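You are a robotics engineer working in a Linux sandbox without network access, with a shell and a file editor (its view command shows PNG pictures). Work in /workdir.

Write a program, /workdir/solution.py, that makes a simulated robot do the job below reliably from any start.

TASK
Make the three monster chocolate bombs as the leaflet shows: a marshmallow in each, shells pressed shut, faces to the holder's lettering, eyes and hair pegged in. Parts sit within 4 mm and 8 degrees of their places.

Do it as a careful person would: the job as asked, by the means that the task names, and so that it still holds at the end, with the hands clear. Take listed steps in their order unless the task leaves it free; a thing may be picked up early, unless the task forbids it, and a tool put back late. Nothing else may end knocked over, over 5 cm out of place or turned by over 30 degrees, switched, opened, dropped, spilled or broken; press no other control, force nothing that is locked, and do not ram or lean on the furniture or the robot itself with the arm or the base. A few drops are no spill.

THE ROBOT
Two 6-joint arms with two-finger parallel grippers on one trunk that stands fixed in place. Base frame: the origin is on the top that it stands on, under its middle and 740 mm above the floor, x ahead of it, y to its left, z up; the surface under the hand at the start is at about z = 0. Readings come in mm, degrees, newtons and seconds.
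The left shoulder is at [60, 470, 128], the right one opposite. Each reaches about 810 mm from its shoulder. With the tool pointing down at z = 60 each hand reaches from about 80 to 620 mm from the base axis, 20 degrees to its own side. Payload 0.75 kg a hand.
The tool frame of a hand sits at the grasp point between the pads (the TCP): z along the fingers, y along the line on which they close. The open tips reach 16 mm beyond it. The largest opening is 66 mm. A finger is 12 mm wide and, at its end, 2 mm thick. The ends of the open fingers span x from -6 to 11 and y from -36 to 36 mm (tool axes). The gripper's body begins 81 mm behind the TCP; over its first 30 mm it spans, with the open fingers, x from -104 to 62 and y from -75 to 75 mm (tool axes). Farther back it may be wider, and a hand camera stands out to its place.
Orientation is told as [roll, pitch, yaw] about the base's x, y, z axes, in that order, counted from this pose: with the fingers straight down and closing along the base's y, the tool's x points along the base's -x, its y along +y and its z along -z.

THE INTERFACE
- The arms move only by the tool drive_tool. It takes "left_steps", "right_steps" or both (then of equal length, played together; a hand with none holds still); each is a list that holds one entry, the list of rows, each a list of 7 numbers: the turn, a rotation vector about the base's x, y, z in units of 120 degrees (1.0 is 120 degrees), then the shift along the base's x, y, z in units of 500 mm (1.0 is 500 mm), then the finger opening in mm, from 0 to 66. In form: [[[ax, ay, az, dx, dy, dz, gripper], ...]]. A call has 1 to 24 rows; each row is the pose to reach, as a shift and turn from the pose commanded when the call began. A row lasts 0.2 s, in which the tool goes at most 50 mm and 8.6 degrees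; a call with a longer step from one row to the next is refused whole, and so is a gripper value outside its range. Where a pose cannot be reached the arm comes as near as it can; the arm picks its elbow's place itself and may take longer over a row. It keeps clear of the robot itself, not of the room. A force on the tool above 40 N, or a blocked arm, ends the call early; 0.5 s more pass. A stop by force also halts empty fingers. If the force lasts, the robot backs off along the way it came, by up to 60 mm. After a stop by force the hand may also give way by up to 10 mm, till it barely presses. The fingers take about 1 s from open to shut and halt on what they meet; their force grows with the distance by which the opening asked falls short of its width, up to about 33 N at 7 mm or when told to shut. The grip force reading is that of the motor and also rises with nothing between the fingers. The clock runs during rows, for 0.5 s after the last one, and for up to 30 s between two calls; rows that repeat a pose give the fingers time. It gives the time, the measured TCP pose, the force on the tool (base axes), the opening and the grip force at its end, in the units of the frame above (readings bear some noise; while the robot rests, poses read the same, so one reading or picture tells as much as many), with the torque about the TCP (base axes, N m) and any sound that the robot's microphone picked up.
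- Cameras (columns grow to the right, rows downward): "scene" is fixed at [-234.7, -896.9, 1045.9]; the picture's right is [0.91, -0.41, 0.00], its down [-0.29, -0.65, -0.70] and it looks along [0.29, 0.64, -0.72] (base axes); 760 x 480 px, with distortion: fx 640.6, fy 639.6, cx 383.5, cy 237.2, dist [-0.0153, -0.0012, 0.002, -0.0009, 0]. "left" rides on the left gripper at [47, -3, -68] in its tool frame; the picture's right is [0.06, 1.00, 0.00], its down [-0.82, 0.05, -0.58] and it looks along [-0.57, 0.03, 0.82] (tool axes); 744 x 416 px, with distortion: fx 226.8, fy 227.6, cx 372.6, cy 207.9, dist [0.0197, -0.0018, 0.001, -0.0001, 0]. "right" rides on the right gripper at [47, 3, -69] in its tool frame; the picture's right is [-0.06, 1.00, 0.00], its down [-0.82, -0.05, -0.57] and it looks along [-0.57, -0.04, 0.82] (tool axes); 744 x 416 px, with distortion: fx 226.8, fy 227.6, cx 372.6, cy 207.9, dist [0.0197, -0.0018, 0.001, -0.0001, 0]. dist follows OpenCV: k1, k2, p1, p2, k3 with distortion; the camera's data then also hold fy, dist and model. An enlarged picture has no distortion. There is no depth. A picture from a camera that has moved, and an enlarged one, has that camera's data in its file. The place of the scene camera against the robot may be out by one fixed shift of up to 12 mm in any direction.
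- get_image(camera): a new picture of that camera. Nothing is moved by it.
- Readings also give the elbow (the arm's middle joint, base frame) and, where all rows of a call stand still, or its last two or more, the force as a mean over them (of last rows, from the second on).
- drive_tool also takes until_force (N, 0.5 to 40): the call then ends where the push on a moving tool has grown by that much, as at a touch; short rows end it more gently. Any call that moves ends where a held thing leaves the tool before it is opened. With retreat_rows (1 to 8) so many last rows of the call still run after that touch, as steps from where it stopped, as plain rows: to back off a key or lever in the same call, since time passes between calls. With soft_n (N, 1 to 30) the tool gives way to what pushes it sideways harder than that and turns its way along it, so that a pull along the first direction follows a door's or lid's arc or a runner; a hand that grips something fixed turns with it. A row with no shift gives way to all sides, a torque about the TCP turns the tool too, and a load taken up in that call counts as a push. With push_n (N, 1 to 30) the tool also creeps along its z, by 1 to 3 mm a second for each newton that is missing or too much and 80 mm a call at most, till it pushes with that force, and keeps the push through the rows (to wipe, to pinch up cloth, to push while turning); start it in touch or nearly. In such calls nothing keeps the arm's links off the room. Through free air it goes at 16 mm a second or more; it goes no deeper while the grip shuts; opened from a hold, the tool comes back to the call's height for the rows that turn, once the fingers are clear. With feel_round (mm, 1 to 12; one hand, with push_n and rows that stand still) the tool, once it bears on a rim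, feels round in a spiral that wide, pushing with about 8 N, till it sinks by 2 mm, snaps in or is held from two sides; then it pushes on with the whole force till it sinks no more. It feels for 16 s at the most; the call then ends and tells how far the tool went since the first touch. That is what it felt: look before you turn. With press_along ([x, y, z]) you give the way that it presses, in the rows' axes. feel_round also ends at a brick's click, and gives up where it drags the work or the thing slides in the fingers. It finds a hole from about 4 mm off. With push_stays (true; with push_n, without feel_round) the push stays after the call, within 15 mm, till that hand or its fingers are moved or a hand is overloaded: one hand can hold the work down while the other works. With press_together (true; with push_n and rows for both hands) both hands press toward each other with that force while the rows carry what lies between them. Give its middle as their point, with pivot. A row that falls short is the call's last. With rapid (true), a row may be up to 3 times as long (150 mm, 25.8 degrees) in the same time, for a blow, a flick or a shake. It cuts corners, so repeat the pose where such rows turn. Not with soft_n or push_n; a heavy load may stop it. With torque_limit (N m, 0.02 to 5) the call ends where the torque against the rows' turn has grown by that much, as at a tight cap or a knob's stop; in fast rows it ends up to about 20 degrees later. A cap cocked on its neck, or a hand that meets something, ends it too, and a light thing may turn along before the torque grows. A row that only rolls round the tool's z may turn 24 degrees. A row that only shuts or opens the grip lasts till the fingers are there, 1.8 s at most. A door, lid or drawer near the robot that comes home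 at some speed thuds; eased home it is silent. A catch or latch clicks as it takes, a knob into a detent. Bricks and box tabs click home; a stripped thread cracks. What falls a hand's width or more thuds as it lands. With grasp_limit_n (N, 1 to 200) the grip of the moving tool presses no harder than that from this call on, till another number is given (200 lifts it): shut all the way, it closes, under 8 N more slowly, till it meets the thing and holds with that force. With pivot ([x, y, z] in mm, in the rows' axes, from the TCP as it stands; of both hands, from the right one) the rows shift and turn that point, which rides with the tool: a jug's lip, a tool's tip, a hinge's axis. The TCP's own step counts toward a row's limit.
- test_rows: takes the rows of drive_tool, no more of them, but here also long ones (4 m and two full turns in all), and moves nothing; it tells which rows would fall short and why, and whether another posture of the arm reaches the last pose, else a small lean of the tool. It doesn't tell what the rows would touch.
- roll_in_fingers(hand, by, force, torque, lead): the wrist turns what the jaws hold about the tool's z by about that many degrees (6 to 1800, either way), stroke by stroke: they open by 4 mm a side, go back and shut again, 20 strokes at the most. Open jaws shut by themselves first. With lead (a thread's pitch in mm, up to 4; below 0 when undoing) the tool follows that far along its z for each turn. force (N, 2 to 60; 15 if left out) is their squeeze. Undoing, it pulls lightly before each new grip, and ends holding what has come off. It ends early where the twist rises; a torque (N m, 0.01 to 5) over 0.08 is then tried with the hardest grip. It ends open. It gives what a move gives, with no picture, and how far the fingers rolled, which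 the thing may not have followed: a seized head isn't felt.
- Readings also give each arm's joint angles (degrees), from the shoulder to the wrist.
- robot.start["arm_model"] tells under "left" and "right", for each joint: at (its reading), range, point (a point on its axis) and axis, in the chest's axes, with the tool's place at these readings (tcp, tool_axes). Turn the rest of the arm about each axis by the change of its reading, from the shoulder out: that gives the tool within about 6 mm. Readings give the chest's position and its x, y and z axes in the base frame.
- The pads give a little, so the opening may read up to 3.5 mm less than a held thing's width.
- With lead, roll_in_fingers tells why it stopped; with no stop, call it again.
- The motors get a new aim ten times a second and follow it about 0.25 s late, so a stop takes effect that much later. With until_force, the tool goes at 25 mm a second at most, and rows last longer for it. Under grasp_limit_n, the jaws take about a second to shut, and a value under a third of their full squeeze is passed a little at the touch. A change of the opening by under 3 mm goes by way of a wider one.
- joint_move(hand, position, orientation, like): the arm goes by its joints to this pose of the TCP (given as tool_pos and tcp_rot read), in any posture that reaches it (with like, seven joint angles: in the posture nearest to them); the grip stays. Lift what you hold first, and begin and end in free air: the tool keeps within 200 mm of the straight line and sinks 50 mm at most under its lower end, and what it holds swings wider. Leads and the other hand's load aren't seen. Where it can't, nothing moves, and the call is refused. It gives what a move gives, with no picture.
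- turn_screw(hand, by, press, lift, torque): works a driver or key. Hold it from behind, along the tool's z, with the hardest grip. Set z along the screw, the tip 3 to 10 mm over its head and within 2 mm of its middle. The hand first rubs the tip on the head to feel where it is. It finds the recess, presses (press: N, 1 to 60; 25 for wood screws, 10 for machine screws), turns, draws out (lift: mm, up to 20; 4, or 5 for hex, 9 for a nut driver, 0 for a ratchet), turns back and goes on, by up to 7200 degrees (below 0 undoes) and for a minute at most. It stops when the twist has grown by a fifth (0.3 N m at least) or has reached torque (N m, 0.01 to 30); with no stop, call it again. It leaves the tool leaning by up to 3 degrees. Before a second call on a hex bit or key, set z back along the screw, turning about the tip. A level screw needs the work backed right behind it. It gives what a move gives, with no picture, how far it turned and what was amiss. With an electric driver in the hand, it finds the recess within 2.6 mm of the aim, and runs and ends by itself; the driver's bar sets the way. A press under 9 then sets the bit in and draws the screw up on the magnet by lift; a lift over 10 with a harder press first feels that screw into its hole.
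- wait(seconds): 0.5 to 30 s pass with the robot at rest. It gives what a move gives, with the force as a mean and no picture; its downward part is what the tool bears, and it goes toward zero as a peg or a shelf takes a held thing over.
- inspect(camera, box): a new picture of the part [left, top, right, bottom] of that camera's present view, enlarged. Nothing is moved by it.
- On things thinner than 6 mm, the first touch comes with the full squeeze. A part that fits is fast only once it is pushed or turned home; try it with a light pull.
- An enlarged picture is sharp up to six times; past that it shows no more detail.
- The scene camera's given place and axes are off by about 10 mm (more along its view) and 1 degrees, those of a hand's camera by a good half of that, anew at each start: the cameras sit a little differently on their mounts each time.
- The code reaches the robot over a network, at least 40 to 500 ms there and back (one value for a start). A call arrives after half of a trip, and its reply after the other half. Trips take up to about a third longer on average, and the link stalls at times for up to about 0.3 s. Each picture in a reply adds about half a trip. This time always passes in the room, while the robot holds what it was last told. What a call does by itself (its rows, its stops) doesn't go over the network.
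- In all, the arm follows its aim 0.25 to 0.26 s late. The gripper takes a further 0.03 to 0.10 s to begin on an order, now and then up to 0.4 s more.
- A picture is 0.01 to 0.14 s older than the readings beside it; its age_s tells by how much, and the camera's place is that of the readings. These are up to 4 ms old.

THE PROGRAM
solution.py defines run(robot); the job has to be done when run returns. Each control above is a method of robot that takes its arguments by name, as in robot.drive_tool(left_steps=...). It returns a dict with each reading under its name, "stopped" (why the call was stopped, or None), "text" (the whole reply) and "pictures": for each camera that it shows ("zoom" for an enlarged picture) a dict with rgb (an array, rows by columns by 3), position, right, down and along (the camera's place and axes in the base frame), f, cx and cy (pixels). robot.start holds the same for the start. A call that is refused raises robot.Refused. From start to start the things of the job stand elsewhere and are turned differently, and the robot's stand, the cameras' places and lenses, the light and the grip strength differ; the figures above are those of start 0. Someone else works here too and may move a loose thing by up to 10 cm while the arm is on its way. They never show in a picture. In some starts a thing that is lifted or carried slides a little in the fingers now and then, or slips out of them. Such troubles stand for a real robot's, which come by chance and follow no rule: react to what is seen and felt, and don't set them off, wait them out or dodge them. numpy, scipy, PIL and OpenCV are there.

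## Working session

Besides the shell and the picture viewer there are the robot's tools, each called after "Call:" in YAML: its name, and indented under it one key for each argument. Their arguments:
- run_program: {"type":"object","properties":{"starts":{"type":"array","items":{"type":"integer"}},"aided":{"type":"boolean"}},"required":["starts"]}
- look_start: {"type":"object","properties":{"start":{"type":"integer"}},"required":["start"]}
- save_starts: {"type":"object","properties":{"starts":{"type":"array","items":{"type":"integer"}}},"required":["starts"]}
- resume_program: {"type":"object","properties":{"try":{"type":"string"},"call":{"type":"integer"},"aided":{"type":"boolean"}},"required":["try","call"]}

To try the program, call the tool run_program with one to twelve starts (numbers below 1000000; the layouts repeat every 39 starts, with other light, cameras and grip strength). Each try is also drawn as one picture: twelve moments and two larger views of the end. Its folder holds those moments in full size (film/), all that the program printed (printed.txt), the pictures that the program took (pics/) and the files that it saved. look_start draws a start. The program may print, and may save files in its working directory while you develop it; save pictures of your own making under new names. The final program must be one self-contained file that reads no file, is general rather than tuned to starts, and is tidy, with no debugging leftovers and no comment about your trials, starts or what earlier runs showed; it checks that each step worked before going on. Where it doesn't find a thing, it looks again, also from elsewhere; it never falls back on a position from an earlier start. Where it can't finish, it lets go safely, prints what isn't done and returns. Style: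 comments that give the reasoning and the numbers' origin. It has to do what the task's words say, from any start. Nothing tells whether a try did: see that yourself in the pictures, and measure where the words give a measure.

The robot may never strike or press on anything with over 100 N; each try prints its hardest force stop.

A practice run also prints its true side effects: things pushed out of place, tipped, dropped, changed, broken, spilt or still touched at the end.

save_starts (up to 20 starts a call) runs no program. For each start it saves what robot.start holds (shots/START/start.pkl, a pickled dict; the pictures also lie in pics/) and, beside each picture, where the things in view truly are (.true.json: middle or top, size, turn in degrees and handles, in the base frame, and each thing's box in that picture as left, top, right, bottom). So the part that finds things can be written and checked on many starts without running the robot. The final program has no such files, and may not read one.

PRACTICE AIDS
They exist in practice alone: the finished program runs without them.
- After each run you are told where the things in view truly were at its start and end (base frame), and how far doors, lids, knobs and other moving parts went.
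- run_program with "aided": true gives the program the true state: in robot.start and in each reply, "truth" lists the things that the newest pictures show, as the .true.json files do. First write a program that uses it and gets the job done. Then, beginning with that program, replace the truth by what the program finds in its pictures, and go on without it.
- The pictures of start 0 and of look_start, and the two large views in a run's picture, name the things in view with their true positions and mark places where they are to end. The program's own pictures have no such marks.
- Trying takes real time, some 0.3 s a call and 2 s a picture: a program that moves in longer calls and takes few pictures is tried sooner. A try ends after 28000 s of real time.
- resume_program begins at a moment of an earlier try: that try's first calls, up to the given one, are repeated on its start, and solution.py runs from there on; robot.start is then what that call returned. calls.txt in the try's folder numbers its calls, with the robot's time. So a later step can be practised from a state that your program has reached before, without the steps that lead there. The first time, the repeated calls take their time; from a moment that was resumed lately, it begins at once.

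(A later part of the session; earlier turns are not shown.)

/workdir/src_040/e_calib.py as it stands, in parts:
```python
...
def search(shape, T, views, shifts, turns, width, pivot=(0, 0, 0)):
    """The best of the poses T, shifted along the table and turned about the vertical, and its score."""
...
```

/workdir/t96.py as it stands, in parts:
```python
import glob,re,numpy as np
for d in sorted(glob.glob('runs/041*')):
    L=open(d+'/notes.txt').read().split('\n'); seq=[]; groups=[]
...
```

```bash
cd /workdir; cat src/a_geom.py src/b_arm.py src/d_shapes.py
```

```text
"""Builds three monster chocolate bombs with two soft arms and their hand cameras.

Lengths are in mm, angles in degrees, forces in N. A pose is a 4 x 4 matrix in the base frame.
"""
from collections import namedtuple
from contextlib import suppress

import cv2
import numpy as np
from scipy.optimize import least_squares, linear_sum_assignment
from scipy.spatial.transform import Rotation

X, Y, Z = np.eye(3)


class Trouble(Exception):
    """A step did not work out; the caller may look again and retry it."""


# ---------------------------------------------------------------- geometry

def norm(v):
    return np.linalg.norm(v, axis=-1)


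def unit(v):
    return np.asarray(v, float) / np.maximum(norm(v), 1e-9)[..., None]


def angle(a, b):
    return np.degrees(np.arccos(np.clip((unit(a) * unit(b)).sum(-1), -1, 1)))


def wrap(degrees):
    return (degrees + 180) % 360 - 180


def shift(p):
    """The pose(s) that only move by p."""
    p = np.asarray(p, float)
    T = np.broadcast_to(np.eye(4), p.shape[:-1] + (4, 4)).copy()
    T[..., :3, 3] = p
    return T


def turn(axis, degrees=1.0):
    """The pose(s) that only turn, by the rotation vector axis * degrees."""
    v = np.radians(np.asarray(degrees, float)[..., None] * axis)
    T = shift(0 * v)
    T[..., :3, :3] = Rotation.from_rotvec(v.reshape(-1, 3)).as_matrix().reshape(v.shape + (3,))
    return T


def inverse(T):
    return np.linalg.inv(T)


def place(T):
    return T[..., :3, 3]


def axis_of(T):
    return T[..., :3, 2]


def apply(T, points):
    """Points (n x 3) given in the frame(s) T, told in the outer frame."""
    return np.asarray(points, float) @ np.swapaxes(T[..., :3, :3], -1, -2) + T[..., None, :3, 3]


def rotation_between(A, B):
    return Rotation.from_matrix(B[..., :3, :3] @ np.swapaxes(A[..., :3, :3], -1, -2)).as_rotvec(degrees=True)


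def twist_between(A, B):
    return np.r_[place(B) - place(A), rotation_between(A, B)]


def leverage(levers, normals):
    """How far points move along their normals per mm of shift and per degree of turn."""
    return np.c_[normals, np.radians(np.cross(levers, normals))]


def nudged(T, twist):
    """T moved by twist[:3] and turned about its own origin by twist[3:], both in base axes."""
    return shift(place(T) + twist[:3]) @ turn(twist[3:]) @ shift(-place(T)) @ T


def tipped_to(T, direction):
    """T turned about its origin, the shortest way, till its z runs along direction."""
    hinge = np.cross(axis_of(T), direction)
    hinge = unit(hinge) if norm(hinge) > 1e-6 else T[:3, 0]
    return nudged(T, np.r_[0, 0, 0, hinge * angle(axis_of(T), direction)])


def heading(v):
    return np.degrees(np.arctan2(v[..., 1], v[..., 0]))


def downward(yaw, pitch=0.0):
    """Tool turn with the fingers down; a positive pitch swings the camera over them."""
    return turn(Z, yaw) @ turn(Y, np.add(pitch, 180))


def ring(radius, height, count=48, centre=(0, 0)):
    a = np.arange(count) * 2 * np.pi / count
    return np.c_[centre[0] + radius * np.cos(a), centre[1] + radius * np.sin(a), np.full(count, height)]


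def grid(*axes):
    return np.stack(np.meshgrid(*axes, indexing='ij'), -1).reshape(-1, len(axes)).astype(float)


# ---------------------------------------------------------------- the arms

# Link lengths as robot.start["arm_model"] gives them.
UPPER_ARM = np.array([59.5, 0, 300])
FOREARM = 300.0
WRIST_TO_TCP = 199.85
# Joint ranges less room for lag; elbow and wrist also stay off their stretched positions.
JOINT_LOW = np.array([-150, -98, 25, -120, 14, -166])
JOINT_HIGH = np.array([150, 65, 165, 120, 120, 166])
# Measured on the arm: degrees that a joint yields per N m, and that friction holds it back.
COMPLIANCE = np.array([0.6, 0.2, 0.2, 1.0, 0.8, 1.0])
FRICTION = np.array([0.2, 0.5, 0.42, 0.13, 0.17, 0.3])
SAG_SHARE = 0.7
OPEN = 66.0
# Friction alone shows as up to 4 N in the upward force of a free descent; this much is a touch.
TOUCH = 6.0
# The middle of the fingers' ends in the tool frame, as the hand camera shows them.
TIP = np.array([3.5, 0, 16.0])


class Chain:
    """Kinematics of one arm. A posture is its six joint angles; the third of the seven read is fixed."""

    def __init__(self, hand):
        self.side = -1 if hand == 'left' else 1
        self.base = shift([60.0, -470.0 * self.side, 128.0])

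    def frames(self, q):
        """The frames of the six joints and of the tool, for one or many postures."""
        q = np.moveaxis(np.asarray(q, float), -1, 0)
        steps = (self.base @ turn(Z, self.side * q[0]), turn(Y, q[1]),
                 shift(UPPER_ARM) @ turn(Y, q[2]), shift(FOREARM * Z) @ turn(Z, self.side * q[3]),
                 turn(Y, q[4]), turn(Z, self.side * q[5]), shift(WRIST_TO_TCP * Z))
        frames = [steps[0]]
        for step in steps[1:]:
            frames.append(frames[-1] @ step)
        return frames

    def forward(self, q):
        return self.frames(q)[-1]

    def solve(self, T):
        """The elbow-up posture(s) for tool pose(s) T; NaN where out of reach."""
        T = inverse(self.base) @ T
        wrist = place(T) - WRIST_TO_TCP * axis_of(T)
        span, upper = norm(wrist), norm(UPPER_ARM)
        waist, slope = heading(wrist), angle(wrist, Z)
        with np.errstate(invalid='ignore'):
            at_shoulder = np.degrees(np.arccos((upper**2 + span**2 - FOREARM**2) / (2 * upper * span)))
            at_wrist = np.degrees(np.arccos((FOREARM**2 + span**2 - upper**2) / (2 * FOREARM * span)))
        lift, fore = slope - at_shoulder - angle(UPPER_ARM, Z), slope + at_wrist
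        M = turn(Y, -np.nan_to_num(fore)) @ turn(Z, -waist) @ T
        return np.stack([self.side * waist, lift, fore - lift, self.side * heading(axis_of(M)),
                         angle(axis_of(M), Z), self.side * heading(M[..., 2, :2] * [-1, 1])], -1)

    def leeway(self, q):
        """Degrees to the nearest joint limit; below 0 where the posture is not to be had."""
        return np.nan_to_num(np.minimum(q - JOINT_LOW, JOINT_HIGH - q).min(-1), nan=-99)

    def jacobian(self, q, point=None):
        """Shift of a point (default: the TCP) and turn of the tool per degree of each joint."""
        frames = self.frames(q)
        point = place(frames[-1]) if point is None else point
        axes = np.array([F[:3, 1] if j in (1, 2, 4) else self.side * F[:3, 2] for j, F in enumerate(frames[:6])])
        levers = point - np.array([place(F) for F in frames[:6]])
        return np.c_[np.radians(np.cross(axes, levers)), axes].T

    def give(self, q, point, force):
        """Degrees by which each joint yields to a force at a point."""
        return COMPLIANCE * (np.degrees(self.jacobian(q, point)[:3].T) @ force) / 1000

    def sag(self, q):
        """Yield under the weights of upper arm, forearm and hand (N, fitted to the readings)."""
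        frames = self.frames(q)
        weights = ((1, 0.7 * UPPER_ARM, 8), (2, 170 * Z, 8.3), (5, [-15, 0, 75], 8.8))
        return SAG_SHARE * sum(self.give(q, apply(frames[j], [at])[0], -weight * Z) * (np.arange(6) <= j)
                               for j, at, weight in weights)


class Arm(Chain):
    """The true arm, with moves that allow for its sag and friction.

    self.told is the arm that the readings describe; the true one differs by its joints' zero
    errors, the place of its base and the mount of its camera, which are all calibrated.
    """

    def __init__(self, robot, hand):
        super().__init__(hand)
        self.robot, self.hand, self.told = robot, hand, Chain(hand)
        self.zero_error = np.zeros(6)
        self.take(robot.start)
        self.told_mount = inverse(self.told.forward(self.read)) @ camera_pose(robot.start['pictures'][hand])
        self.mount = self.finger_mount = self.told_mount
        self.opening = float(np.clip(self.gap, 0, OPEN))
        self.aim = self.read - self.sag(self.read)
        self.bias, self.lead = np.zeros((2, 6))
        self.snapped = False
        self.lens = robot.start['pictures'][hand]

    def take(self, reply):
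        """Keep the readings. The TCP's place is read finer than the joints, so it refines them."""
        q = np.delete(reply[self.hand + '_joint angles'], 2)
        J = self.told.jacobian(q)[:3]
        miss = reply[self.hand + '_tool_pos'] - place(self.told.forward(q))
        self.read = q + J.T @ np.linalg.solve(J @ J.T + np.eye(3), miss)
        self.gap = reply[self.hand + '_finger_gap']
        self.force = np.array(reply.get(self.hand + '_mean force') or reply[self.hand + '_contact_force'])

    @property
    def joints(self):
        return self.read + self.zero_error

    @property
    def pose(self):
        return self.forward(self.joints)

    @property
    def tip(self):
        return apply(self.pose, [TIP])[0]

    @property
    def touching(self):
        return self.force[2] > TOUCH

    def send(self, aims, opening=None, **options):
        """Drive through postures of the motors' aim, 24 rows a call, and listen for a snap."""
        self.opening = self.opening if opening is None else float(np.clip(opening, 0, OPEN))
        for first in range(0, len(aims), 24):
            start, poses = self.told.forward(self.aim), self.told.forward(aims[first:first + 24])
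            rows = np.c_[rotation_between(start, poses) / 120, (place(poses) - place(start)) / 500,
                         np.full(len(poses), self.opening)]
            try:
                reply = self.robot.drive_tool(**{self.hand + '_steps': [rows.tolist()]}, **options)
            except self.robot.Refused as refusal:
                raise Trouble(f'a move was refused: {refusal}') from refusal
            self.take(reply)
            self.snapped |= any(line.startswith('heard') and 'snap' in line for line in reply['text'].splitlines())
            # After a stop the robot takes the measured pose as its aim.
            self.aim = self.read.copy() if reply['stopped'] else np.array(aims[first:first + 24][-1])
            if reply['stopped']:
                raise Trouble(reply['stopped'])
            if 'out of reach' in reply['text']:
                # The robot's aim has stayed where the arm got to.
                self.aim = self.read - self.sag(self.read) + self.bias + self.lead
                raise Trouble(f'the {self.hand} arm fell short of a pose')

    def rows_through(self, aims, pace):
        """Rows from the present aim through these aims, easing in and out.

        At pace 1 a row goes 46 mm or 8 degrees, just inside what the robot accepts.
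        """
        corners = np.array([self.aim, *aims])
        fine = np.concatenate([np.linspace(a, b, 24) for a, b in zip(corners, corners[1:])])
        poses = self.forward(fine)
        steps = np.maximum(norm(np.diff(place(poses), axis=0)) / 46,
                           norm(rotation_between(poses[:-1], poses[1:])) / 8)
        along = np.r_[0, np.cumsum(steps + 1e-9)] / pace
        count = int(np.ceil(along[-1]))
        speeds = np.r_[0.5, np.ones(count - 1), 0.5, 0.2] if along[-1] > 0.6 else np.ones(1)
        stations = np.cumsum(speeds) / speeds.sum() * along[-1]
        return np.array([np.interp(stations, along, column) for column in fine.T]).T

    def drive(self, postures, opening=None, pace=1.0, push=None):
        """Go through true postures. push is the force with which the fingertips are to bear down.

        Each joint is aimed ahead by its sag and by its friction in the direction it is to go.
        What is left over after a free move is learnt as a bias for the next one.
        """
        before, aims = self.read, []
        lead = np.clip(self.aim - self.read + self.sag(self.read) - self.bias, -FRICTION, FRICTION)
        for q in np.array(postures) - self.zero_error:
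            travel = q - before
            lead = np.clip(lead + 12 * FRICTION * travel, -FRICTION, FRICTION)
            aims.append(q - self.sag(q) + lead + self.bias)
            before = q
        if push:
            aims[-1] = aims[-1] + self.give(postures[-1], self.tip, -push * Z)
        rows, self.lead = self.rows_through(aims, pace), lead
        self.send(np.r_[rows, np.tile(rows[-1], (1 if push is None else 2, 1))], opening)
        if push is None and not self.touching:
            lag = self.aim - self.read + self.sag(self.read) - self.bias
            expected = np.where(abs(travel) > 0.2, lead, np.clip(lag, -FRICTION, FRICTION))
            bias = self.bias + 0.75 * (lag - expected)
            # No joint is off by more than 3 degrees; any excess is an error in the aim as kept here.
            self.bias = np.clip(bias, -3, 3)
            self.aim = self.aim - (bias - self.bias)

    def reach(self, T):
        q = self.solve(T)
        if self.leeway(q) < -4:
            raise Trouble(f"a place is out of the {self.hand} arm's reach")
        return q

    def posture_near(self, T):
        """The posture for a tool pose close by, sparing the joints that move least exactly.

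        Waist and roll make no short moves, and shoulder and elbow no short ones back. The other
        joints make up for them at the fingertips, at the price of a slight turn.
        """
        q = self.reach(T)
        back = (q - self.joints) * self.lead < 0
        still = (abs(q - self.joints) < 0.8) & [True, back[1], back[2], False, False, True]
        J = self.jacobian(q, apply(T, [TIP])[0]) * np.array([1, 1, 1, 0.3, 0.3, 0.3])[:, None]
        change = np.where(still, self.joints - q, 0)
        change[~still] = np.linalg.lstsq(J[:, ~still], -J @ change, rcond=None)[0]
        return q + change

    def miss(self, T):
        return apply(T, [TIP])[0] - self.tip

    def above(self, T):
        return -self.miss(T)[2]

    def nudge(self, miss):
        """Make good a sideways miss of the fingertips with the wrist alone, which has the least friction."""
        wrist = [3, 4]
        J = self.jacobian(self.joints, self.tip)[:2, wrist]
        change = np.zeros(6)
        change[wrist] = np.clip(np.linalg.solve(J.T @ J + 0.3 * np.eye(2), J.T @ miss[:2]), -1.5, 1.5)
        turned = change * self.lead < 0
        ahead = np.where(turned, np.clip(6 * change, -1, 1) * FRICTION, 0)
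        self.lead = self.lead + 2 * ahead
        self.send([self.aim + change + ahead] * 2)

    def descend(self, T, tolerance):
        """Come down onto a pose in ever shorter steps, each making good the last one's error.

        The first step ends straight down, so that all joints have taken up their friction in
        the right sense. A touch ends the descent.
        """
        self.drive([self.reach(shift(height * Z) @ T) for height in (25, 12.5)], pace=0.45)
        for height in (4.5, 0, 0):
            if not self.touching and self.above(T) > height + 1.3:
                self.drive([self.posture_near(shift(height * Z) @ T)], pace=0.12)
        for _ in range(4):
            if not self.touching and norm(self.miss(T)[:2]) > tolerance:
                self.nudge(self.miss(T))
        if self.touching:
            self.ease()

    def bear_down(self, T, force):
        """Go down to a pose and up to 5 mm past it, till the hand bears with this force or a snap is heard."""
        push = 0
        for _ in range(12):
            height = self.above(T)
            if self.force[2] > force or push > force + 9 or height < -5 or self.snapped:
                break
            self.drive([self.posture_near(shift((height - np.clip(height, 0, 4)) * Z) @ T)], pace=0.1, push=push)
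            push += 3 * (height - self.above(T) < 1.5)
        if self.touching:
            self.ease()

    def ease(self):
        """Stop pressing on whatever the hand touches."""
        self.drive([self.joints], pace=0.2, push=0)

    def grip(self, opening, **options):
        """Move only the fingers."""
        self.send([self.aim] * 3, opening, **options)


def camera_pose(picture):
    T = shift(picture['position'])
    T[:3, :3] = Rotation.from_matrix(np.transpose([picture[k] for k in ('right', 'down', 'along')])).as_matrix()
    return T


# ---------------------------------------------------------------- the things, as measured from pictures

MAT_TOP = 12.0
SHELL = 27.5
CASE_PITCH = 85.0
# The leaflet's order, from the left as one reads the holder's lettering.
COLOURS = ('green', 'orange', 'purple')


def box(length, width, low, high):
    return grid([-length / 2, length / 2], [-width / 2, width / 2], [low, high])


def lathe(*profile, count=48, centre=(0, 0)):
    """Points of a round piece from its (radius, height) profile."""
    return np.concatenate([ring(radius, height, count, centre) for radius, height in profile])


def circle(radius, height, centre=(0, 0)):
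    """A closed line round a disc that faces up."""
    points = ring(radius, height, 48, centre)[::-1]
    return np.r_[points, points[:1]]


def rectangle(length, width, height):
    return np.array([[x * length / 2, y * width / 2, height] for x, y in ((1, 1), (1, -1), (-1, -1), (-1, 1), (1, 1))])


def slab(length, width, height, channel, spacing, marks=()):
    """A flat box, matched by its top. An edge with a side wall in view is the less sure one."""
    half = np.array([length, width]) / 2

    def trust(points, eye):
        on_edge = abs(points[:, :2]) > half - 0.01
        wall_shows = (on_edge & (np.sign(points[:, :2]) * eye[:2] > half)).any(1)
        return np.where(wall_shows, 0.15, 1.0)
    shape = Shape([box(length, width, 0, 0)], channel, spacing, marks, trust=trust)
    shape.size = np.array([length, width, height])
    return shape


# Holder: origin on top of its plate, x along the cases, the lettering on the -y side.
CASES = np.array([k * CASE_PITCH * X for k in (-1, 0, 1)])
HOLDER = slab(259.5, 99.3, 12, WARM, 7)
LETTERING = box(156, 19, 0, 0) - 41.5 * Y
BOARD_HOLES = grid([-48.2, 0, 48.2], [-42, 0, 42], [0])
BOARD = slab(137, 125.5, 13, WARM, 7, [(circle(2.5, 0, hole), DARK, 1.0, Z) for hole in BOARD_HOLES])
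MAT = slab(327.3, 777.5, MAT_TOP, BLUE, 20)
# The leaflet is an A3 sheet that leans back; its origin is the middle of its lower edge.
LEAFLET_LEAN = turn(Y, -61) @ shift([148.5, 0, 0])
LEAFLET = slab(297, 420, 6, LIGHT, 12)

# Parts: z runs along the axis as in the finished bomb. The origin is the foot, for a face its equator.
PEG_LENGTH = 8.0
PEG = lathe((1.2, 0), (2.5, 2), (2.5, 8), count=16)
EYE = Shape([lathe((7.1, 8), (7.45, 8.5), (7.45, 15), (5.5, 17)), PEG], ANY, 1.0,
            [(circle(3.5, 17.1), DARK, 1.0, Z)])


def side_on(eye):
    """0 for a tuft seen from above, where its glossy cup mirrors the ground; 1 from 45 degrees on."""
    return np.clip((angle(eye, Z) - 25) / 20, 0, 1)


def tuft_outline(points, eye):
    """The hair is ragged, and the cup's lower edge shows only from the side."""
    return np.select([points[:, 2] > 15.5, points[:, 2] < 14], [0.4, 0.1 + 0.9 * side_on(eye)], 1.0)


def tuft_rim(points, eye):
    """From above, the cup's dark rim shows on the side where no hair hides it."""
    return (points[:, :2] @ eye[:2] > 0) * (1 - side_on(eye))


TUFT = Shape([lathe((7.35, 8), (7.35, 15.3)), lathe((5.9, 15.3), (6.4, 22.6)), PEG], DARK, 1.0,
             [(circle(7.1, 15.3), DARK, tuft_rim, Z)], tuft_outline)
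MARSHMALLOW = Shape([lathe((9.2, 0), (10.5, 1.4), (10.9, 7), (10.9, 13), (10.5, 18.6), (9.2, 20))], ANY, 1.3)

BOWL_HEIGHT = 23.0
LIP = 5.0
# Where the pegs go, from a face's origin with x toward its mouth: two eyes and the hair.
SOCKETS = np.array([[4.3, 9.5, 28.4], [4.3, -9.5, 28.4], [-13.2, 0, 28.4]])


def on_dome(x, y):
    """The middle of a line of icing on a face, given as seen from above."""
    return np.c_[x, y, np.sqrt((SHELL + 0.8) ** 2 - x**2 - y**2)]


def stroke(line, half_width, weight):
    """The two edges of a dark line on a face, as marks."""
    side = half_width * unit(np.cross(np.gradient(line, axis=0), line))
    return [(edge, DARK, weight, None) for edge in (line - side, (line + side)[::-1])]


MOUTH = on_dome(18.76 - 1.5 * np.cos(np.linspace(0, 5 * np.pi, 41)), np.linspace(11, -11, 41))
SCAR = on_dome(np.linspace(-13.9, -1.9, 9), np.linspace(-15.5, -18.5, 9))
STITCHES = [on_dome(np.linspace(x, x - 1.25, 4), np.linspace(y, y - 4.5, 4)) for x, y in ((-9.6, -14.45), (-4.55, -15.6))]


def dome(sign, height):
    return lathe(*[(np.sqrt(SHELL**2 - h**2), sign * h) for h in height * np.sin(np.radians(np.arange(0, 91, 7.5)))], count=72)


def bowl_shape(colour):
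    return Shape([dome(-1, BOWL_HEIGHT) + BOWL_HEIGHT * Z], TINTS[colour], 2.5,
                 [(circle(24.5, BOWL_HEIGHT), DARK, 0.5, Z)])


def face_shape(colour):
    bosses = [lathe((5.6, 20), (5.6, z), count=24, centre=(x, y)) for x, y, z in SOCKETS]
    icing = stroke(MOUTH, 0.9, 1.0) + stroke(SCAR, 0.7, 0.6) + [mark for line in STITCHES for mark in stroke(line, 0.65, 0.15)]
    return Shape([dome(1, SHELL), *bosses], TINTS[colour], 2.5, icing)


def hollow_shape(colour):
    """A face seen from below: the lip that fits into the bottom shell rings its dark hollow."""
    return Shape([dome(1, SHELL), lathe((22.4, 0), (22.4, -5.5))], TINTS[colour], 2.5, [(circle(20.6, -5.5)[::-1], DARK, 1.0, -Z)])


DOMES = {colour: Shape([dome(1, SHELL)], TINTS[colour], 2.5) for colour in COLOURS}


def solid(radius, low, high, centre=(0, 0), hollow=0.0, rounding=0.0):
    """An upright cylinder, tube or ball for the clearance checks."""
    inner = hollow or -radius
    return np.array([*centre, (low + high) / 2, (radius + inner) / 2, (radius - inner) / 2, (high - low) / 2, rounding])


class Kind:
    """What the program knows of one sort of part.

    family is what it looks like from afar; rests are the tilts at which it can lie, steady those
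    at which it may be put down. grip gives the height at which the fingers cross its axis when
    they come from above it, at 45, 90 and 135 degrees, and from its foot; force is the squeeze.
    usual is the share of its edges that agree in a sound match.
    """

    def __init__(self, name, family, shape, width, solids, rests, grip, force):
        self.name, self.family, self.shape, self.width, self.solids = name, family, shape, width, solids
        self.rests, self.grip, self.force = rests, grip, force
        self.stands_for, self.rights_at = self, None
        self.faced = name.endswith('face shell')
        self.pegged, self.slim = shape in (EYE, TUFT), family not in COLOURS
        self.steady = [tilt for tilt in rests if tilt in ((90,) if self.pegged else (0, 90, 180))]
        self.usual = 0.7 if shape is TUFT else 0.78 if self.faced else 0.85
        self.foot, self.top = min(s[2] - s[5] for s in solids), shape.points[:, 2].max()
        self.middle = (self.foot + self.top) / 2 * Z
        self.bounds = lathe((width / 2 + 2, self.foot - 1), (width / 2 + 2, self.top + 1), count=12)

    def overturned(self, shape, rests, grip, rights_at):
        """The kind that stands for this one while it lies upside down; let go at the tilt rights_at, it falls upright."""
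        kind = Kind(self.name + ', upside down,', self.family, shape, self.width, self.solids, rests, grip, self.force)
        kind.stands_for, kind.rights_at, kind.usual = self, rights_at, 0.85 if self.faced else 0.95
        return kind


EYES = Kind('eye', 'white', EYE, 15, [solid(7.5, 8, 18), solid(2.5, 0, 8)],
            (0, 52, 90, 123, 180), (11.7, 13.5, 11.5, 10, 12), 30)
TUFTS = Kind('hair tuft', 'dark', TUFT, 15, [solid(7.5, 8, 23), solid(2.5, 0, 8)],
             (0, 52, 90, 180), (11.7, 13.5, 12.5, 12, 13), 30)
MARSHMALLOWS = Kind('marshmallow', 'white', MARSHMALLOW, 22, [solid(11, 0, 20)], (0, 90), (14, 14, 10, 6, 6), 10)
BOWLS = {colour: Kind(colour + ' bottom shell', colour, bowl_shape(colour), 55,
                      [solid(SHELL, 12, BOWL_HEIGHT, hollow=24), solid(24, 0, 12, hollow=18), solid(18, 0, 6)],
                      (0, 20, 35), (21, 24, 20, 20, 20), 12) for colour in COLOURS}
FACES = {colour: Kind(colour + ' face shell', colour, face_shape(colour), 55,
                      [solid(0, 0, 0, rounding=SHELL), solid(24, -LIP, 0)] + [solid(5.7, 20, z, (x, y)) for x, y, z in SOCKETS],
                      (0,), (0.8, 3, 4, 4, 4), 12) for colour in COLOURS}
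KINDS = [*BOWLS.values(), MARSHMALLOWS, *FACES.values(), EYES, TUFTS]
# A shell that has fallen may lie upside down. A face's weight acts about 14 mm above its rim, so
# it rights itself from up to 63 degrees; a bottom shell rolls upright from more than 90.
OVERTURNED = ([FACES[colour].overturned(hollow_shape(colour), (143, 180), (2,) * 5, 57) for colour in COLOURS]
              + [BOWLS[colour].overturned(bowl_shape(colour), (180,), (15, 15, 15, 15, 18), 75) for colour in COLOURS])
```

```bash
cd /workdir; sed -i "s#glob.glob('runs/041\*')#glob.glob(__import__('sys').argv[1])#" t96.py; python3 t96.py 'runs/042*' | cut -c1-260; echo; python3 t76.py 'runs/042*' | tail -8;  python3 t76.py 'runs/041*' | tail -8; cat t76.py
```

```text
123 g52.5 b[0,0,0]t0 m[-1,-1] | g52.5 b[0,1,1]t0 m[-1,-1] | g60.7 b[0,1,1]t0 m[0,-2] | <descend> | <TEXT> | <bear>
123 g53.2 b[0,0,0]t5 m[0,1] | g53.2 b[0,1,0]t5 m[0,1] | g60.5 b[-1,1,-1]t0 m[0,1] | <descend> | <TEXT> | <bear>
123 g52.9 b[0,0,0]t2 m[1,-1] | g52.9 b[0,0,0]t3 m[1,-1] | g60.5 b[0,0,0]t0 m[1,-1] | <TEXT> | <descend> | <bear>
124 g53.3 b[0,0,0]t0 m[-2,0] | <descend> | <TEXT> | <bear>
124 g54.1 b[0,0,0]t0 m[0,0] | g53.9 b[-1,2,1]t0 m[0,-1] | g60.0 b[-1,1,1]t0 m[0,0] | <descend> | <TEXT> | <bear>
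124 g52.2 b[0,0,0]t0 m[0,0] | g52.2 b[0,0,0]t0 m[0,1] | g60.3 b[0,-1,0]t0 m[1,1] | <descend> | <TEXT> | <bear>
126 g53.0 b[0,0,0]t1 m[1,0] f[0,-1,27]t3 | g53.0 b[0,0,0]t0 m[1,0] f[0,1,28]t4 | g60.8 b[0,0,0]t0 m[1,1] f[0,-1,23]t0 | <descend> | <TEXT> | <bear>
126 g54.1 b[0,0,0]t3 m[1,0] | g59.9 b[0,0,0]t0 m[1,0] | <descend> | <TEXT> | <bear>
126 g52.2 b[0,0,0]t4 m[0,0] | g52.3 b[-1,1,1]t4 m[1,0] | g60.0 b[0,0,0]t0 m[0,0] | <descend> | <TEXT> | <bear>
128 g52.2 b[0,0,0]t5 m[3,-1] | g52.2 b[0,1,-1]t0 m[3,-1] | g60.2 b[1,0,-1]t0 m[2,-1] | <descend> | <bear> | <descend> | <bear> | <descend> | <bear> | <descend> | <descend> | <descend> | <bear> | <descend>
129 g53.3 b[0,0,0]t7 m[-2,-2] | g53.3 b[0,1,0]t7 m[-3,-2] | g60.3 b[0,-1,-1]t0 m[-2,-1] | <descend> | <TEXT> | <bear>
129 g52.9 b[0,0,0]t4 m[0,0] | g52.9 b[0,0,5]t4 m[0,0] | g60.7 b[-1,-2,-1]t0 m[0,0] | <descend> | <TEXT> | <bear>
129 g53.9 b[0,0,0]t5 m[0,0] | g53.9 b[1,1,0]t5 m[0,-1] | g60.8 b[0,1,-1]t0 m[1,-1] | <descend> | <TEXT> | <bear>
130 g52.7 b[0,0,0]t3 m[0,-1] f[0,-1,28]t0 | g52.8 b[-1,0,0]t3 m[0,0] f[0,0,28]t0 | g60.9 b[-1,0,0]t0 m[0,0] f[0,0,23]t0 | <descend> | <TEXT> | <bear>
130 g52.1 b[0,0,0]t4 m[-1,1] | g52.1 b[-1,1,0]t3 m[0,0] | g59.8 b[-1,0,0]t0 m[-1,1] | <descend> | <TEXT> | <bear>
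130 g52.1 b[0,0,0]t2 m[-1,0] | g52.1 b[0,1,0]t1 m[-1,0] | g59.9 b[0,1,0]t0 m[-1,0] | <descend> | <TEXT> | <bear>
131 g53.6 b[0,0,0]t7 m[-1,0] f[-1,0,25]t2 | g53.8 b[-1,2,0]t7 m[0,-1] f[-1,-1,26]t1 | g60.5 b[0,3,-1]t0 m[-1,-1] f[0,0,23]t0 | <descend> | <TEXT> | <bear>
131 g53.5 b[0,0,0]t4 m[-1,-1] f[0,-1,26]t1 | g53.6 b[-1,-1,-1]t0 m[0,0] f[1,0,31]t1 | g60.6 b[-1,0,-1]t0 m[1,-1] f[1,0,23]t0 | <descend> | <TEXT> | <bear>
131 <descend> | <TEXT> | <bear>
132 g53.0 b[0,0,0]t0 m[1,-1] | g53.0 b[0,1,1]t0 m[1,-1] | <descend> | <TEXT> | <bear>
132 g54.1 b[0,0,0]t0 m[0,1] | <descend> | <TEXT> | <bear>
132 g53.0 b[0,0,0]t1 m[-1,-1] | g53.3 b[0,0,0]t0 m[-1,-1] | g59.9 b[0,0,0]t0 m[0,-2] | <descend> | <TEXT> | <bear>

042_start123 1.0>2.0(333,t0) 0.0>1.0(333,t0) 1.4>1.4(333,t0)
042_start124 2.2>2.2(325,t0) 0.0>0.0(325,t0) 0.0>1.4(325,t0)
042_start126 0.0>1.4(354,t0) 1.0>0.0(354,t0) 1.0>0.0(354,t0)
042_start128 1.0>1.0(322,t0) 0.0>2.2(859,t0) 1.4>1.4(859,t0)
042_start129 1.4>1.4(345,t0) 0.0>0.0(345,t0) 1.4>1.4(345,t180)
042_start130 0.0>1.0(326,t0) 1.0>1.0(326,t0) 2.0>1.0(326,t0)
042_start131 0.0>1.4(350,t0) 1.0>1.0(416,t180) 1.0>1.4(416,t0)
042_start132 1.4>1.0(352,t0) 1.0>1.0(352,t0) 1.4>2.0(352,t180)
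041_start123 1.0>1.4(356,t0) 2.2>2.2(356,t0) 1.0>3.6(356,t0)
041_start124 1.0>1.0(318,t0) 1.0>1.4(318,t0) 1.4>1.0(318,t0)
041_start125 0.0>1.4(365,t0) 2.2>2.2(365,t0) 1.0>1.0(365,t180)
041_start126 0.0>1.4(318,t0) 1.0>1.4(318,t0) 1.0>1.4(318,t0)
041_start127 1.0>1.0(370,t0) 1.0>0.0(370,t0) 1.0>1.0(370,t0)
041_start128 1.4>2.0(368,t0) 0.0>0.0(368,t0) 1.0>1.0(368,t0)
# offsets of marshmallows from their bottom shells, from the truth in the logs: first and last seen
from lv import *
rows=[]
for d in sorted(glob.glob(sys.argv[1])):
    E=events(d[5:]); seen={}
    for e in E:
        if e['what']=='view' and e.get('truth') and e['state']['seats']:
            T=e['truth']
            for b in [t for t in T if 'bottom' in t['name'] and abs(t['centre'][2]-38)<2]:
                for m in [t for t in T if 'marsh' in t['name'] and abs(t['centre'][2]-45)<3 and norm(np.subtract(t['centre'],b['centre'])[:2])<15]:
                    k=COLOURS.index(b['name'].split()[0])
                    if e['state']['seats'][3+k] is not None: seen.setdefault(k,[]).append((e['n'],norm(np.subtract(m['centre'],b['centre'])[:2]),m.get('tilt')))
    print(d[5:],*['%.1f>%.1f(%d,t%s)'%(v[0][1],v[-1][1],v[-1][0],v[-1][2]) for k,v in sorted(seen.items())])
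```

```bash
cd /workdir; cat > t97.py <<'E'
import glob,re,collections,numpy as np
R=collections.defaultdict(list)
for d in sorted(glob.glob('runs/03[2-9]*')+glob.glob('runs/04*')):
    L=open(d+'/notes.txt').read().split('\n')
    for a,b in zip(L,L[1:]):
        if '  -> ' in b and ' id ' in a:
            m=re.search(r'\] \d (.*?)/(\d+):([-\d.]+)',a); k=re.sub('green |orange |purple ','',m[1]); R[k].append((float(m[3]),d[5:],a.split()[0]))
for k,v in R.items():
    v.sort(); print(k,len(v),np.percentile([x[0] for x in v],[5,50]),v[:6])
E
python3 t97.py; grep -l "is not as it was" runs/03[2-9]*/notes.txt runs/04*/notes.txt | wc -l; grep -h "bear 6" runs/0{38,39,40,41,42}*/notes.txt | grep "gap 5" | awk '{print}' | sed -E 's/.*miss \[ *([-0-9.]+) +([-0-9.]+) +([-0-9.]+) *\].*/\1 \2 \3/' | python3 -c "
import sys,numpy as np
a=np.array([[float(x) for x in l.split()] for l in sys.stdin]); s=np.hypot(a[:,0],a[:,1]); print(len(a),np.sort(s)[-12:],np.sort(-a[:,2])[-12:]); print(a[s>2.6])"
```

```text
7
132 [1.98494332 2.12602916 2.19317122 2.30217289 2.32594067 2.32594067
 2.35372046 2.37697286 2.5019992  2.57099203 2.87923601 3.34215499] [ 5.   5.2  5.2  5.2  5.3  5.3  5.4  5.9  6.1  6.3  6.5 30. ]
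[[ 1.   2.7 -3.1]
 [-2.6  2.1 -2. ]]Traceback (most recent call last):
  File "/workdir/t97.py", line 4, in <module>
    L=open(d+'/notes.txt').read().split('\n')
      ~~~~^^^^^^^^^^^^^^^^
FileNotFoundError: [Errno 2] No such file or directory: 'runs/037_start91/notes.txt'
```

```bash
cd /workdir; sed -i "s#^for d in sorted(.*#for d in sorted(x[:-10] for x in glob.glob('runs/03[2-9]*/notes.txt')+glob.glob('runs/04*/notes.txt')):#" t97.py; python3 t97.py; cat ed.py; cat exp/flip.py; cat exp/shake.py
```

```text
eye 427 [0.76 0.85] [(0.64, '041_start123', '[109'), (0.66, '034_start84', '[502'), (0.66, '034_start92', '[123'), (0.69, '041_start128', '[103'), (0.69, '042_start132', '[102'), (0.7, '038_start95', '[122')]
bottom shell 232 [0.77 0.83] [(0.58, '042_start128', '[595'), (0.58, '042_start128', '[620'), (0.59, '042_start128', '[514'), (0.6, '042_start128', '[464'), (0.6, '042_start128', '[490'), (0.6, '042_start128', '[540')]
face shell 220 [0.71 0.8 ] [(0.62, '039_start99', '[89'), (0.63, '040_start116', '[87'), (0.64, '042_start132', '[138'), (0.65, '042_start130', '[142'), (0.66, '032_start27', '[131'), (0.67, '039_start105', '[129')]
hair tuft 221 [0.61 0.7 ] [(0.51, '034_start78', '[716'), (0.52, '033_start74', '[106'), (0.53, '040_start120', '[110'), (0.53, '040_start121', '[118'), (0.54, '040_start117', '[135'), (0.56, '038_start94', '[627')]
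marshmallow 215 [0.817 0.95 ] [(0.68, '033_start63', '[124'), (0.75, '041_start125', '[127'), (0.77, '039_start102', '[109'), (0.79, '034_start81', '[134'), (0.79, '042_start131', '[101'), (0.8, '039_start111', '[88')]
face shell, upside down, 1 [0.94 0.94] [(0.94, '042_start128', '[700')]
def full(p): return p if '.' in p else f'/workdir/src/{p}.py'
def sub(path, old, new, count=1):
    path=full(path); s=open(path).read(); assert old in s, (path, old[:60]); open(path,'w').write(s.replace(old,new,count))
def between(path,a,b,new):
    path=full(path); s=open(path).read(); i=s.index(a); j=s.index(b,i) if b else len(s); open(path,'w').write(s[:i]+new+s[j:])

def flip_build(job, old=Job.build):
    say = job.robot.say
    for kind, shape, grip in ((FACES['green'], DOMES['green'], (4,) * 5), (BOWLS['orange'], BOWLS['orange'].shape, (20,) * 5), (FACES['purple'], DOMES['purple'], (4,) * 5)):
        part = next(p for p in job.world.parts if p.kind is kind)
        part.kind = kind.overturned(shape, (0,), grip, 135 - 10 * kind.faced); part.kind.usual = .8
        part.kind.name = kind.name
        try:
            job.recover()
            leg = first_leg(job.world, job.arms, part, None, False)
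            say('FLIP', kind.name, leg.cost, desc(leg.seat.pose))
            job.pick(leg); job.tip_over(leg.arm, leg.seat); job.recover()
        except Trouble as t:
            say('FLIP failed', t); part.kind = kind; job.upset = True
    job.seats = job.seats[:9]
    return old(job)
Job.build = flip_build
Job.straighten = lambda job, seat: True
def some(job, family, old=Job.lacking): return old(job, family)

def shake_build(job):
    say = job.robot.say
    face = next(p for p in job.world.parts if p.kind is FACES['green'])
    kind = face.kind
    for force, h in ((12, .8), (12, 4), (12, 7), (12, 10), (6, .8), (25, .8), (25, 7), (33, .8), (12, .8), (12, .8)):
        try:
            kind.grip = (h, h, 4, 4, 4); kind.force = force
            tools = face.pose @ grasps(kind, level_spins(face.pose))
            arm, tool = job.working_arm(tools, OPEN, face)
            say('TRY', force, h, arm.hand, 'lean', angle(axis_of(tool), -Z).round())
            job.pick(Leg(0, face, arm, inverse(face.pose) @ tool, None))
            job.rise(arm, 25)
            for k in range(2):
                view = job.look(arm, apply(arm.pose @ face.hold, kind.bounds * 1.2)); check_hold(face, view)
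                say('HELD', arm.gap, (inverse(face.hold)[:3] @ np.r_[TIP, 1]).round(1), 'grip force', job.robot.reply.get(arm.hand + '_gripper_force'))
                if k: break
                rows = [[0, 0, 0, dx / 500, dy / 500, dz / 500, 0] for dx, dy, dz in [(0, 0, 60), (0, 0, 0)] * 4 + [(40, 0, 30), (-40, 0, 30)] * 3 + [(0, 40, 30), (0, -40, 30)] * 3 + [(0, 0, 0)] * 3]
                r = job.robot.drive_tool(**{arm.hand + '_steps': [rows]}, rapid=True); arm.take(r)
                if r['stopped']: arm.aim = arm.read.copy(); raise Trouble(r['stopped'])
            job.travel(arm, arm.reach(shift(HOVER * Z) @ job.taken_at), part=face)
            arm.descend(job.taken_at, 1.3); arm.grip(OPEN); job.held = None; job.rise(arm)
        except Trouble as t:
            say('LOST', t); job.upset = True
            if job.held: job.recover()
            else: job.recover()
            face = next((p for p in job.world.parts if p.kind is kind), None)
            if face is None: break
    return ['experiment']
Job.build = shake_build
def only_green(job, family, old=Job.lacking): return old(job, family) * (family in COLOURS)
Job.lacking = only_green
```

```bash
cd /workdir; cat src/h_plan.py
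```

```text
# ---------------------------------------------------------------- planning

# The hand as points in the tool frame, from the given sizes and from pictures of it.
HAND_BODY = np.concatenate([
    grid([-33, 33], np.linspace(-75, 75, 13), [-75]), grid([-33, 33], [-75, 75], [-103]),
    grid([41, 62], np.linspace(-24, 24, 5), [-76]), grid([62], [-24, 0, 24], [-88, -100]),
    grid([-55, -68, -80, -92], np.linspace(-24, 24, 5), [-97]), grid([-104], np.linspace(-24, 24, 5), [-108, -128, -148]),
    lathe((45, -150), (45, -200), (45, -240), count=8)])
# The fingertips reach this far past the axis of a part; the hand waits this far above its work.
OVERSHOOT, HOVER = 3.0, 32.0
# No loose part stands taller than this, wherever someone may have put it.
CRUISE = 62.0
LEANS = np.arange(-180, 180, 7.5)


def finger_points(gap):
    sections = np.array([finger_section(back, gap) for back in (0, 2.5, 5, 8, 12, 17, 23, 30, 39, 50, 62)])
    finger = np.concatenate([sections, (sections[:, :2] + sections[:, 2:]) / 2], 1).reshape(-1, 3)
    return np.r_[finger, finger * [1, -1, 1]]


def grasps(kind, spins):
    """Tool poses in a part's frame that close across its axis, by spin about it and lean to it."""
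    spin, lean = grid(spins, LEANS).T
    height = np.interp(abs(lean), [0, 45, 90, 135, 180], kind.grip)
    return shift(height[:, None] * Z) @ downward(spin, lean) @ shift(OVERSHOOT * Z - TIP)


def strain(arm, q):
    """A cost that grows as a posture nears the joints' limits, or the last 25 mm of the arm's reach."""
    leeway = arm.leeway(q)
    return np.where(leeway > 0, (np.maximum(20 - leeway, 0) / 12) ** 2 + np.maximum(48 - q[..., 2], 0) / 12, np.inf)


def working_costs(world, arm, tools, opening, part):
    """How awkward it is to come straight down to each tool pose; infinite where it cannot be done."""
    lean, roll = angle(axis_of(tools), -Z), abs(angle(tools[:, :3, 1], Z) - 90)
    costs = np.where((lean < (72 if part.kind.rights_at else 56)) & (roll < (12 if part.kind.slim else 20)),
                     (lean / 40) ** 2 + np.maximum(roll - 12, 0), np.inf)
    able = np.isfinite(costs)
    costs[able] += np.maximum(*(strain(arm, arm.solve(shift(up * Z) @ tools[able])) for up in (0, HOVER)))
    for T in world.mishaps:
        costs += 2 * (norm(place(tools) - place(T)) < 12) * (angle(tools[:, :3, 0], T[:3, 0]) < 25)
    # For a shell the fingertips may at a pinch be planned into the ground: they hold it when they stop short.
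    for points, rises, least, ample, pinch in ((HAND_BODY, [0, 20, 40], 4, 16, 0), (finger_points(opening), [0, 7], 0.3, 3.5, 3)):
        able = np.isfinite(costs)
        room = np.min([world.clearance(apply(tools[able], points) + up * Z, [part]).min(1) for up in rises], 0)
        costs[able] += np.where(room > least - pinch * (not part.kind.slim), 4 * (np.maximum(ample - room, 0) / (ample - least)) ** 2, np.inf)
    return costs


class Seat:
    """A place for a part of one kind, fixed to a slab or to the part in another seat.

    The part first meets its base entry mm above the seat, and is pushed home with this force.
    """

    def __init__(self, world, kind, base, offset, entry=0.0, force=0.0):
        self.world, self.kind, self.base, self.offset = world, kind, base, offset
        self.entry, self.force, self.part, self.tries = entry, force, None, 0

    @property
    def pose(self):
        return (self.base.part.pose if isinstance(self.base, Seat) else self.world.slabs[self.base]) @ self.offset

    @property
    def bottom(self):
        """The height of the lowest that can be seen of a part in this seat."""
        return self.pose[2, 3] + (4 if self.kind.pegged else self.kind.foot)

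    def holds(self, part):
        """Whether a part sits here as it should, with a margin on the task's 4 mm and 8 degrees."""
        if part.kind is MARSHMALLOWS:
            # It is the same either way up, and may slide by 2 mm when the face goes on, so it is centred finely.
            allowed = 3.4 if part is self.part else min(1.4 + 0.4 * self.tries, 3.4)
            return norm((part.centre - place(self.pose))[:2]) < allowed and abs(axis_of(part.pose)[2]) > 0.996
        # Shells are centred by what they sit in.
        off = place(part.pose) - place(self.pose)
        return norm(off[:2]) < 4 and abs(off[2]) < 4.5 and angle(axis_of(part.pose), Z) < (5 if part.kind.faced else 6)

    def cocks(self, part):
        """Whether a face is nearly on its bottom shell, but rides on the rim with one side of its lip."""
        return part.kind.faced and norm(place(part.pose) - place(self.pose)) < 9 and angle(axis_of(part.pose), Z) < 25

    def blocked_by(self, part):
        return norm(part.centre - apply(self.pose, [self.kind.middle])[0]) < 0.4 * (part.kind.width + self.kind.width)

    def take(self, part):
        """Count a part as seated. A round one takes the seat's axes, for what is built on it."""
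        if not part.kind.faced:
            part.pose = shift((part.centre - place(self.pose)) * [1, 1, 0]) @ self.pose
        self.part = part


def level_spins(pose, step=15):
    """Spins about a part's axis, beginning with one at which the fingers close on the level."""
    return np.arange(0, 360, step) + heading(pose[2, :3])


def opening_for(width, letting_go=False):
    return min(width + (5.5 if letting_go else 10), OPEN)


def resting_places(world, arms, part, tilts):
    """Seats where a part can be put down at these tilts, to be taken in another way or by the other hand."""
    kind, mat = part.kind, world.slabs[MAT]
    points = apply(mat, grid(np.arange(-125, 126, 25), np.arange(-350, 351, 25), [0]))
    room = world.clearance(points[:, None] + ring(kind.width / 2 + 14, 14, 12), [part]).min(1)
    points = points[(room > 12) & (world.floor(points) == MAT_TOP) & (world.clearance(points + 14 * Z, [part]) > 12)]
    reaches = np.array([norm((points - place(arm.base))[:, :2]) for arm in arms])
    # Wanted: a place well within each arm's reach, and places that both can reach; all with room around.
    chosen, roomy = [], world.clearance(points[:, None] + ring(75, 30, 12), [part]).mean(1)
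    for wish in (abs(reaches[0] - 380), abs(reaches[1] - 380), abs(reaches[1] - 450), reaches.max(0), reaches.max(0)):
        apart = np.min([norm(points - other) for other in chosen] + [np.full(len(points), 99)], 0)
        chosen.append(points[np.argmin(wish - 9 * roomy + 0.1 * norm(points - part.centre) + 999 * (apart < 60))])
    seats = [Seat(world, kind, MAT, inverse(mat) @ lying(kind, point, tilt, yaw)) for point in chosen for tilt in tilts
             for yaw in (np.arange(0, 360, 45) if tilt % 180 or kind.faced else [0])]
    if kind.pegged:
        holes = BOARD_HOLES[world.clearance(apply(world.slabs[BOARD], BOARD_HOLES + 14 * Z), [part]) > 12]
        seats += [Seat(world, kind, BOARD, shift(hole - PEG_LENGTH * Z), PEG_LENGTH, TOUCH) for hole in holes[::2]]
    return seats


Leg = namedtuple('Leg', 'cost part arm grasp seat')


def first_leg(world, arms, part, goal, detours):
    """The first pick and place on the cheapest way to the goal, by way of resting places if allowed.

    A grasp stays the same from pick to place. A round part may turn about its axis meanwhile,
    so only its lean must suit both ends; a face must also keep its spin, while a marshmallow
    may even swap ends. The way of an overturned shell ends where it can fall upright.
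    """
    kind = part.kind

    def table(pose, opening, sighted):
        tools = pose @ grasps(kind, level_spins(part.pose if kind.faced else pose))
        costs = np.array([working_costs(world, arm, tools, opening, part) for arm in arms])
        # A flat line of sight confuses a thing's height with its place.
        sight = angle(apply(tools, [place(arms[0].mount)])[:, 0] - place(tools), Z)
        costs += sighted * (np.maximum(sight - 38, 0) / 22) ** 2
        return costs.reshape(len(arms), -1, len(LEANS))

    def shared(costs):
        if kind is MARSHMALLOWS:
            costs = np.minimum(costs, np.roll(costs, len(LEANS) // 2, -1))
        return costs if kind.faced else costs.min(1, keepdims=True)

    def changes(seat):
        telling = 0 if kind.faced else 2
        return norm(place(seat.pose) - place(part.pose)) > 12 or angle(seat.pose[:3, telling], part.pose[:3, telling]) > 20

    goals = resting_places(world, arms, part, kind.rights_at - np.array([0, 15])) if kind.rights_at else [goal]
    seats = goals + list(filter(changes, resting_places(world, arms, part, kind.steady) if detours else []))
    ends = np.array([shared(table(seat.pose, opening_for(kind.width, seat is goal), seat is goal)) for seat in seats])
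    flat = ends.reshape(len(seats), -1)
    # Every further pick and place costs as much as one rather awkward grasp.
    between = np.array([(flat + row).min(1) for row in flat]) + 4
    onward = np.array([angle(axis_of(seat.pose), Z) / 15 * (seat is not goal) if seat in goals else np.inf for seat in seats])
    for _ in range(3):
        onward = np.minimum(onward, (between + onward).min(1))
    # A part that seems sunk into its ground is only mismeasured; that must not rule out a low grasp.
    sunk = np.clip(world.floor(part.centre[None])[0] - part.bottom, 0, 2.5)
    totals = table(shift(sunk * Z) @ part.pose, opening_for(kind.width), bool(kind.rights_at)) + ends + onward[:, None, None, None]
    seat, arm, spin, lean = np.unravel_index(totals.argmin(), totals.shape)
    return Leg(totals.min(), part, arms[arm], grasps(kind, level_spins(part.pose))[spin * len(LEANS) + lean], seats[seat])


def endwise_leg(world, arm, part):
    """For a lying part beside which no finger fits: it is taken by its two ends and laid down in the open."""
    kind = part.kind
    holds = shift(kind.middle) @ downward(*grid(level_spins(part.pose), [-90, 90]).T) @ turn(Z, 90) @ shift(OVERSHOOT * Z - TIP)

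    def costs(pose):
        return working_costs(world, arm, pose @ holds, opening_for(kind.top), part)
    seat = min(resting_places(world, [arm, arm], part, [90]), key=lambda seat: costs(seat.pose).min())
    return Leg(costs(part.pose).min() + costs(seat.pose).min(), part, arm, holds[costs(part.pose).argmin()], seat)


def raised(arm, q, height):
    """The posture with the hand so much higher; beyond its reach the shoulder alone lifts it."""
    higher = arm.solve(shift(height * Z) @ arm.forward(q))
    return higher if arm.leeway(higher) > 0 else q - np.eye(6)[1] * height / 9


def home(arm):
    """Folded up on its own side, out of the other arm's way."""
    return arm.solve(shift(place(arm.base) + [230, 0, 92]) @ downward(0))


def way_to(world, arm, goal, gap, load, part):
    """Postures that take the hand, and the load (points in the tool frame), to goal as low as is safe."""
    points = np.r_[HAND_BODY, finger_points(gap), load]
    ends = np.array([arm.joints, goal])
    tools = arm.forward(ends)
    lows = apply(tools, points)[..., 2].min(1)
    far = norm(np.diff(place(tools), axis=0))[0] > 70 or norm(rotation_between(*tools)) > 30
    rooms = world.clearance(apply(tools, points), [part]).min(1)
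    # Failing the direct way, the arm goes by its home, or folds up before it swings round.
    for via in ([], [home(arm)], [np.r_[q[0], home(arm)[1:]] for q in ends]):
        for height in [0] * (not far) + [CRUISE + up for up in (0, 20, 40, 70, 100)]:
            first, last = (raised(arm, q, max(height - low, 0)) for q, low in zip(ends, lows))
            way = [ends[0], first, *via, last, goal]
            path = arm.forward(np.concatenate([np.linspace(a, b, 6 + int(abs(a - b).max() / 1.5)) for a, b in zip(way, way[1:])]))
            swept = apply(path, points)
            # Near its ends a way cannot have more room than they have; elsewhere it keeps 10 mm.
            away = norm((place(path)[:, None] - place(tools))[..., :2])
            needed = np.minimum((np.minimum(0.7 * rooms, rooms - 2) + 0.06 * away).min(1), 10)
            if (world.clearance(swept, [part]).min(1) > needed).all() and swept[..., 2].min() > min(*lows, CRUISE) - 8:
                return way[1:]
    raise Trouble(f'there is no free way for the {arm.hand} hand')


def vantage(world, arms, point, slant, earlier=(), distance=200):
    """An arm and posture whose camera sees a point between its open fingers, slant degrees off the vertical.

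    Good ones are close by, have a free line of sight and differ from the earlier views.
    """
    yaw, pitch, extra = grid(np.arange(0, 360, 15), [0, -12, -24, 12], [0, -10, -22]).T
    bearing = slant + extra + pitch
    sight = axis_of(downward(yaw, -(slant + extra)))
    cameras = point - distance * sight
    costs = np.where((bearing > 5) & (bearing < 55), abs(pitch) / 40 - extra / 6, np.inf)
    line = point - sight[:, None] * np.arange(14, 120, 6)[:, None]
    costs += np.maximum(8 - world.clearance(line).min(1), 0) / 2
    for other in [spot.point for spot in world.spots] + [thing.centre for thing in world.parts]:
        if 9 < norm(other - point) < 70:
            costs += np.maximum(20 - norm(np.cross(other - point, sight)), 0) / 4
    for view in earlier:
        costs += np.maximum(70 - abs(wrap(yaw - heading(point - place(view.pose)))), 0) / 10
    options = []
    for arm in arms:
        tools = shift(cameras) @ downward(yaw, pitch) @ shift(-place(arm.mount))
        q = arm.solve(tools)
        total = costs + strain(arm, q) + np.nan_to_num(abs(q - arm.joints) @ [3, 1, 1, 1, 1, 0.7]) / 150
        able = np.flatnonzero(np.isfinite(total))
        hand = apply(tools[able], np.r_[HAND_BODY, finger_points(OPEN)])
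        safe = (world.clearance(hand).min(1) > 18) & (hand[..., 2].min(1) > CRUISE)
        options += [(total[k], arm, q[k]) for k in able[safe]]
    if not options:
        raise Trouble(f'there is no place from which to look at {point.round()}')
    return min(options, key=lambda option: option[0])[1:]
```

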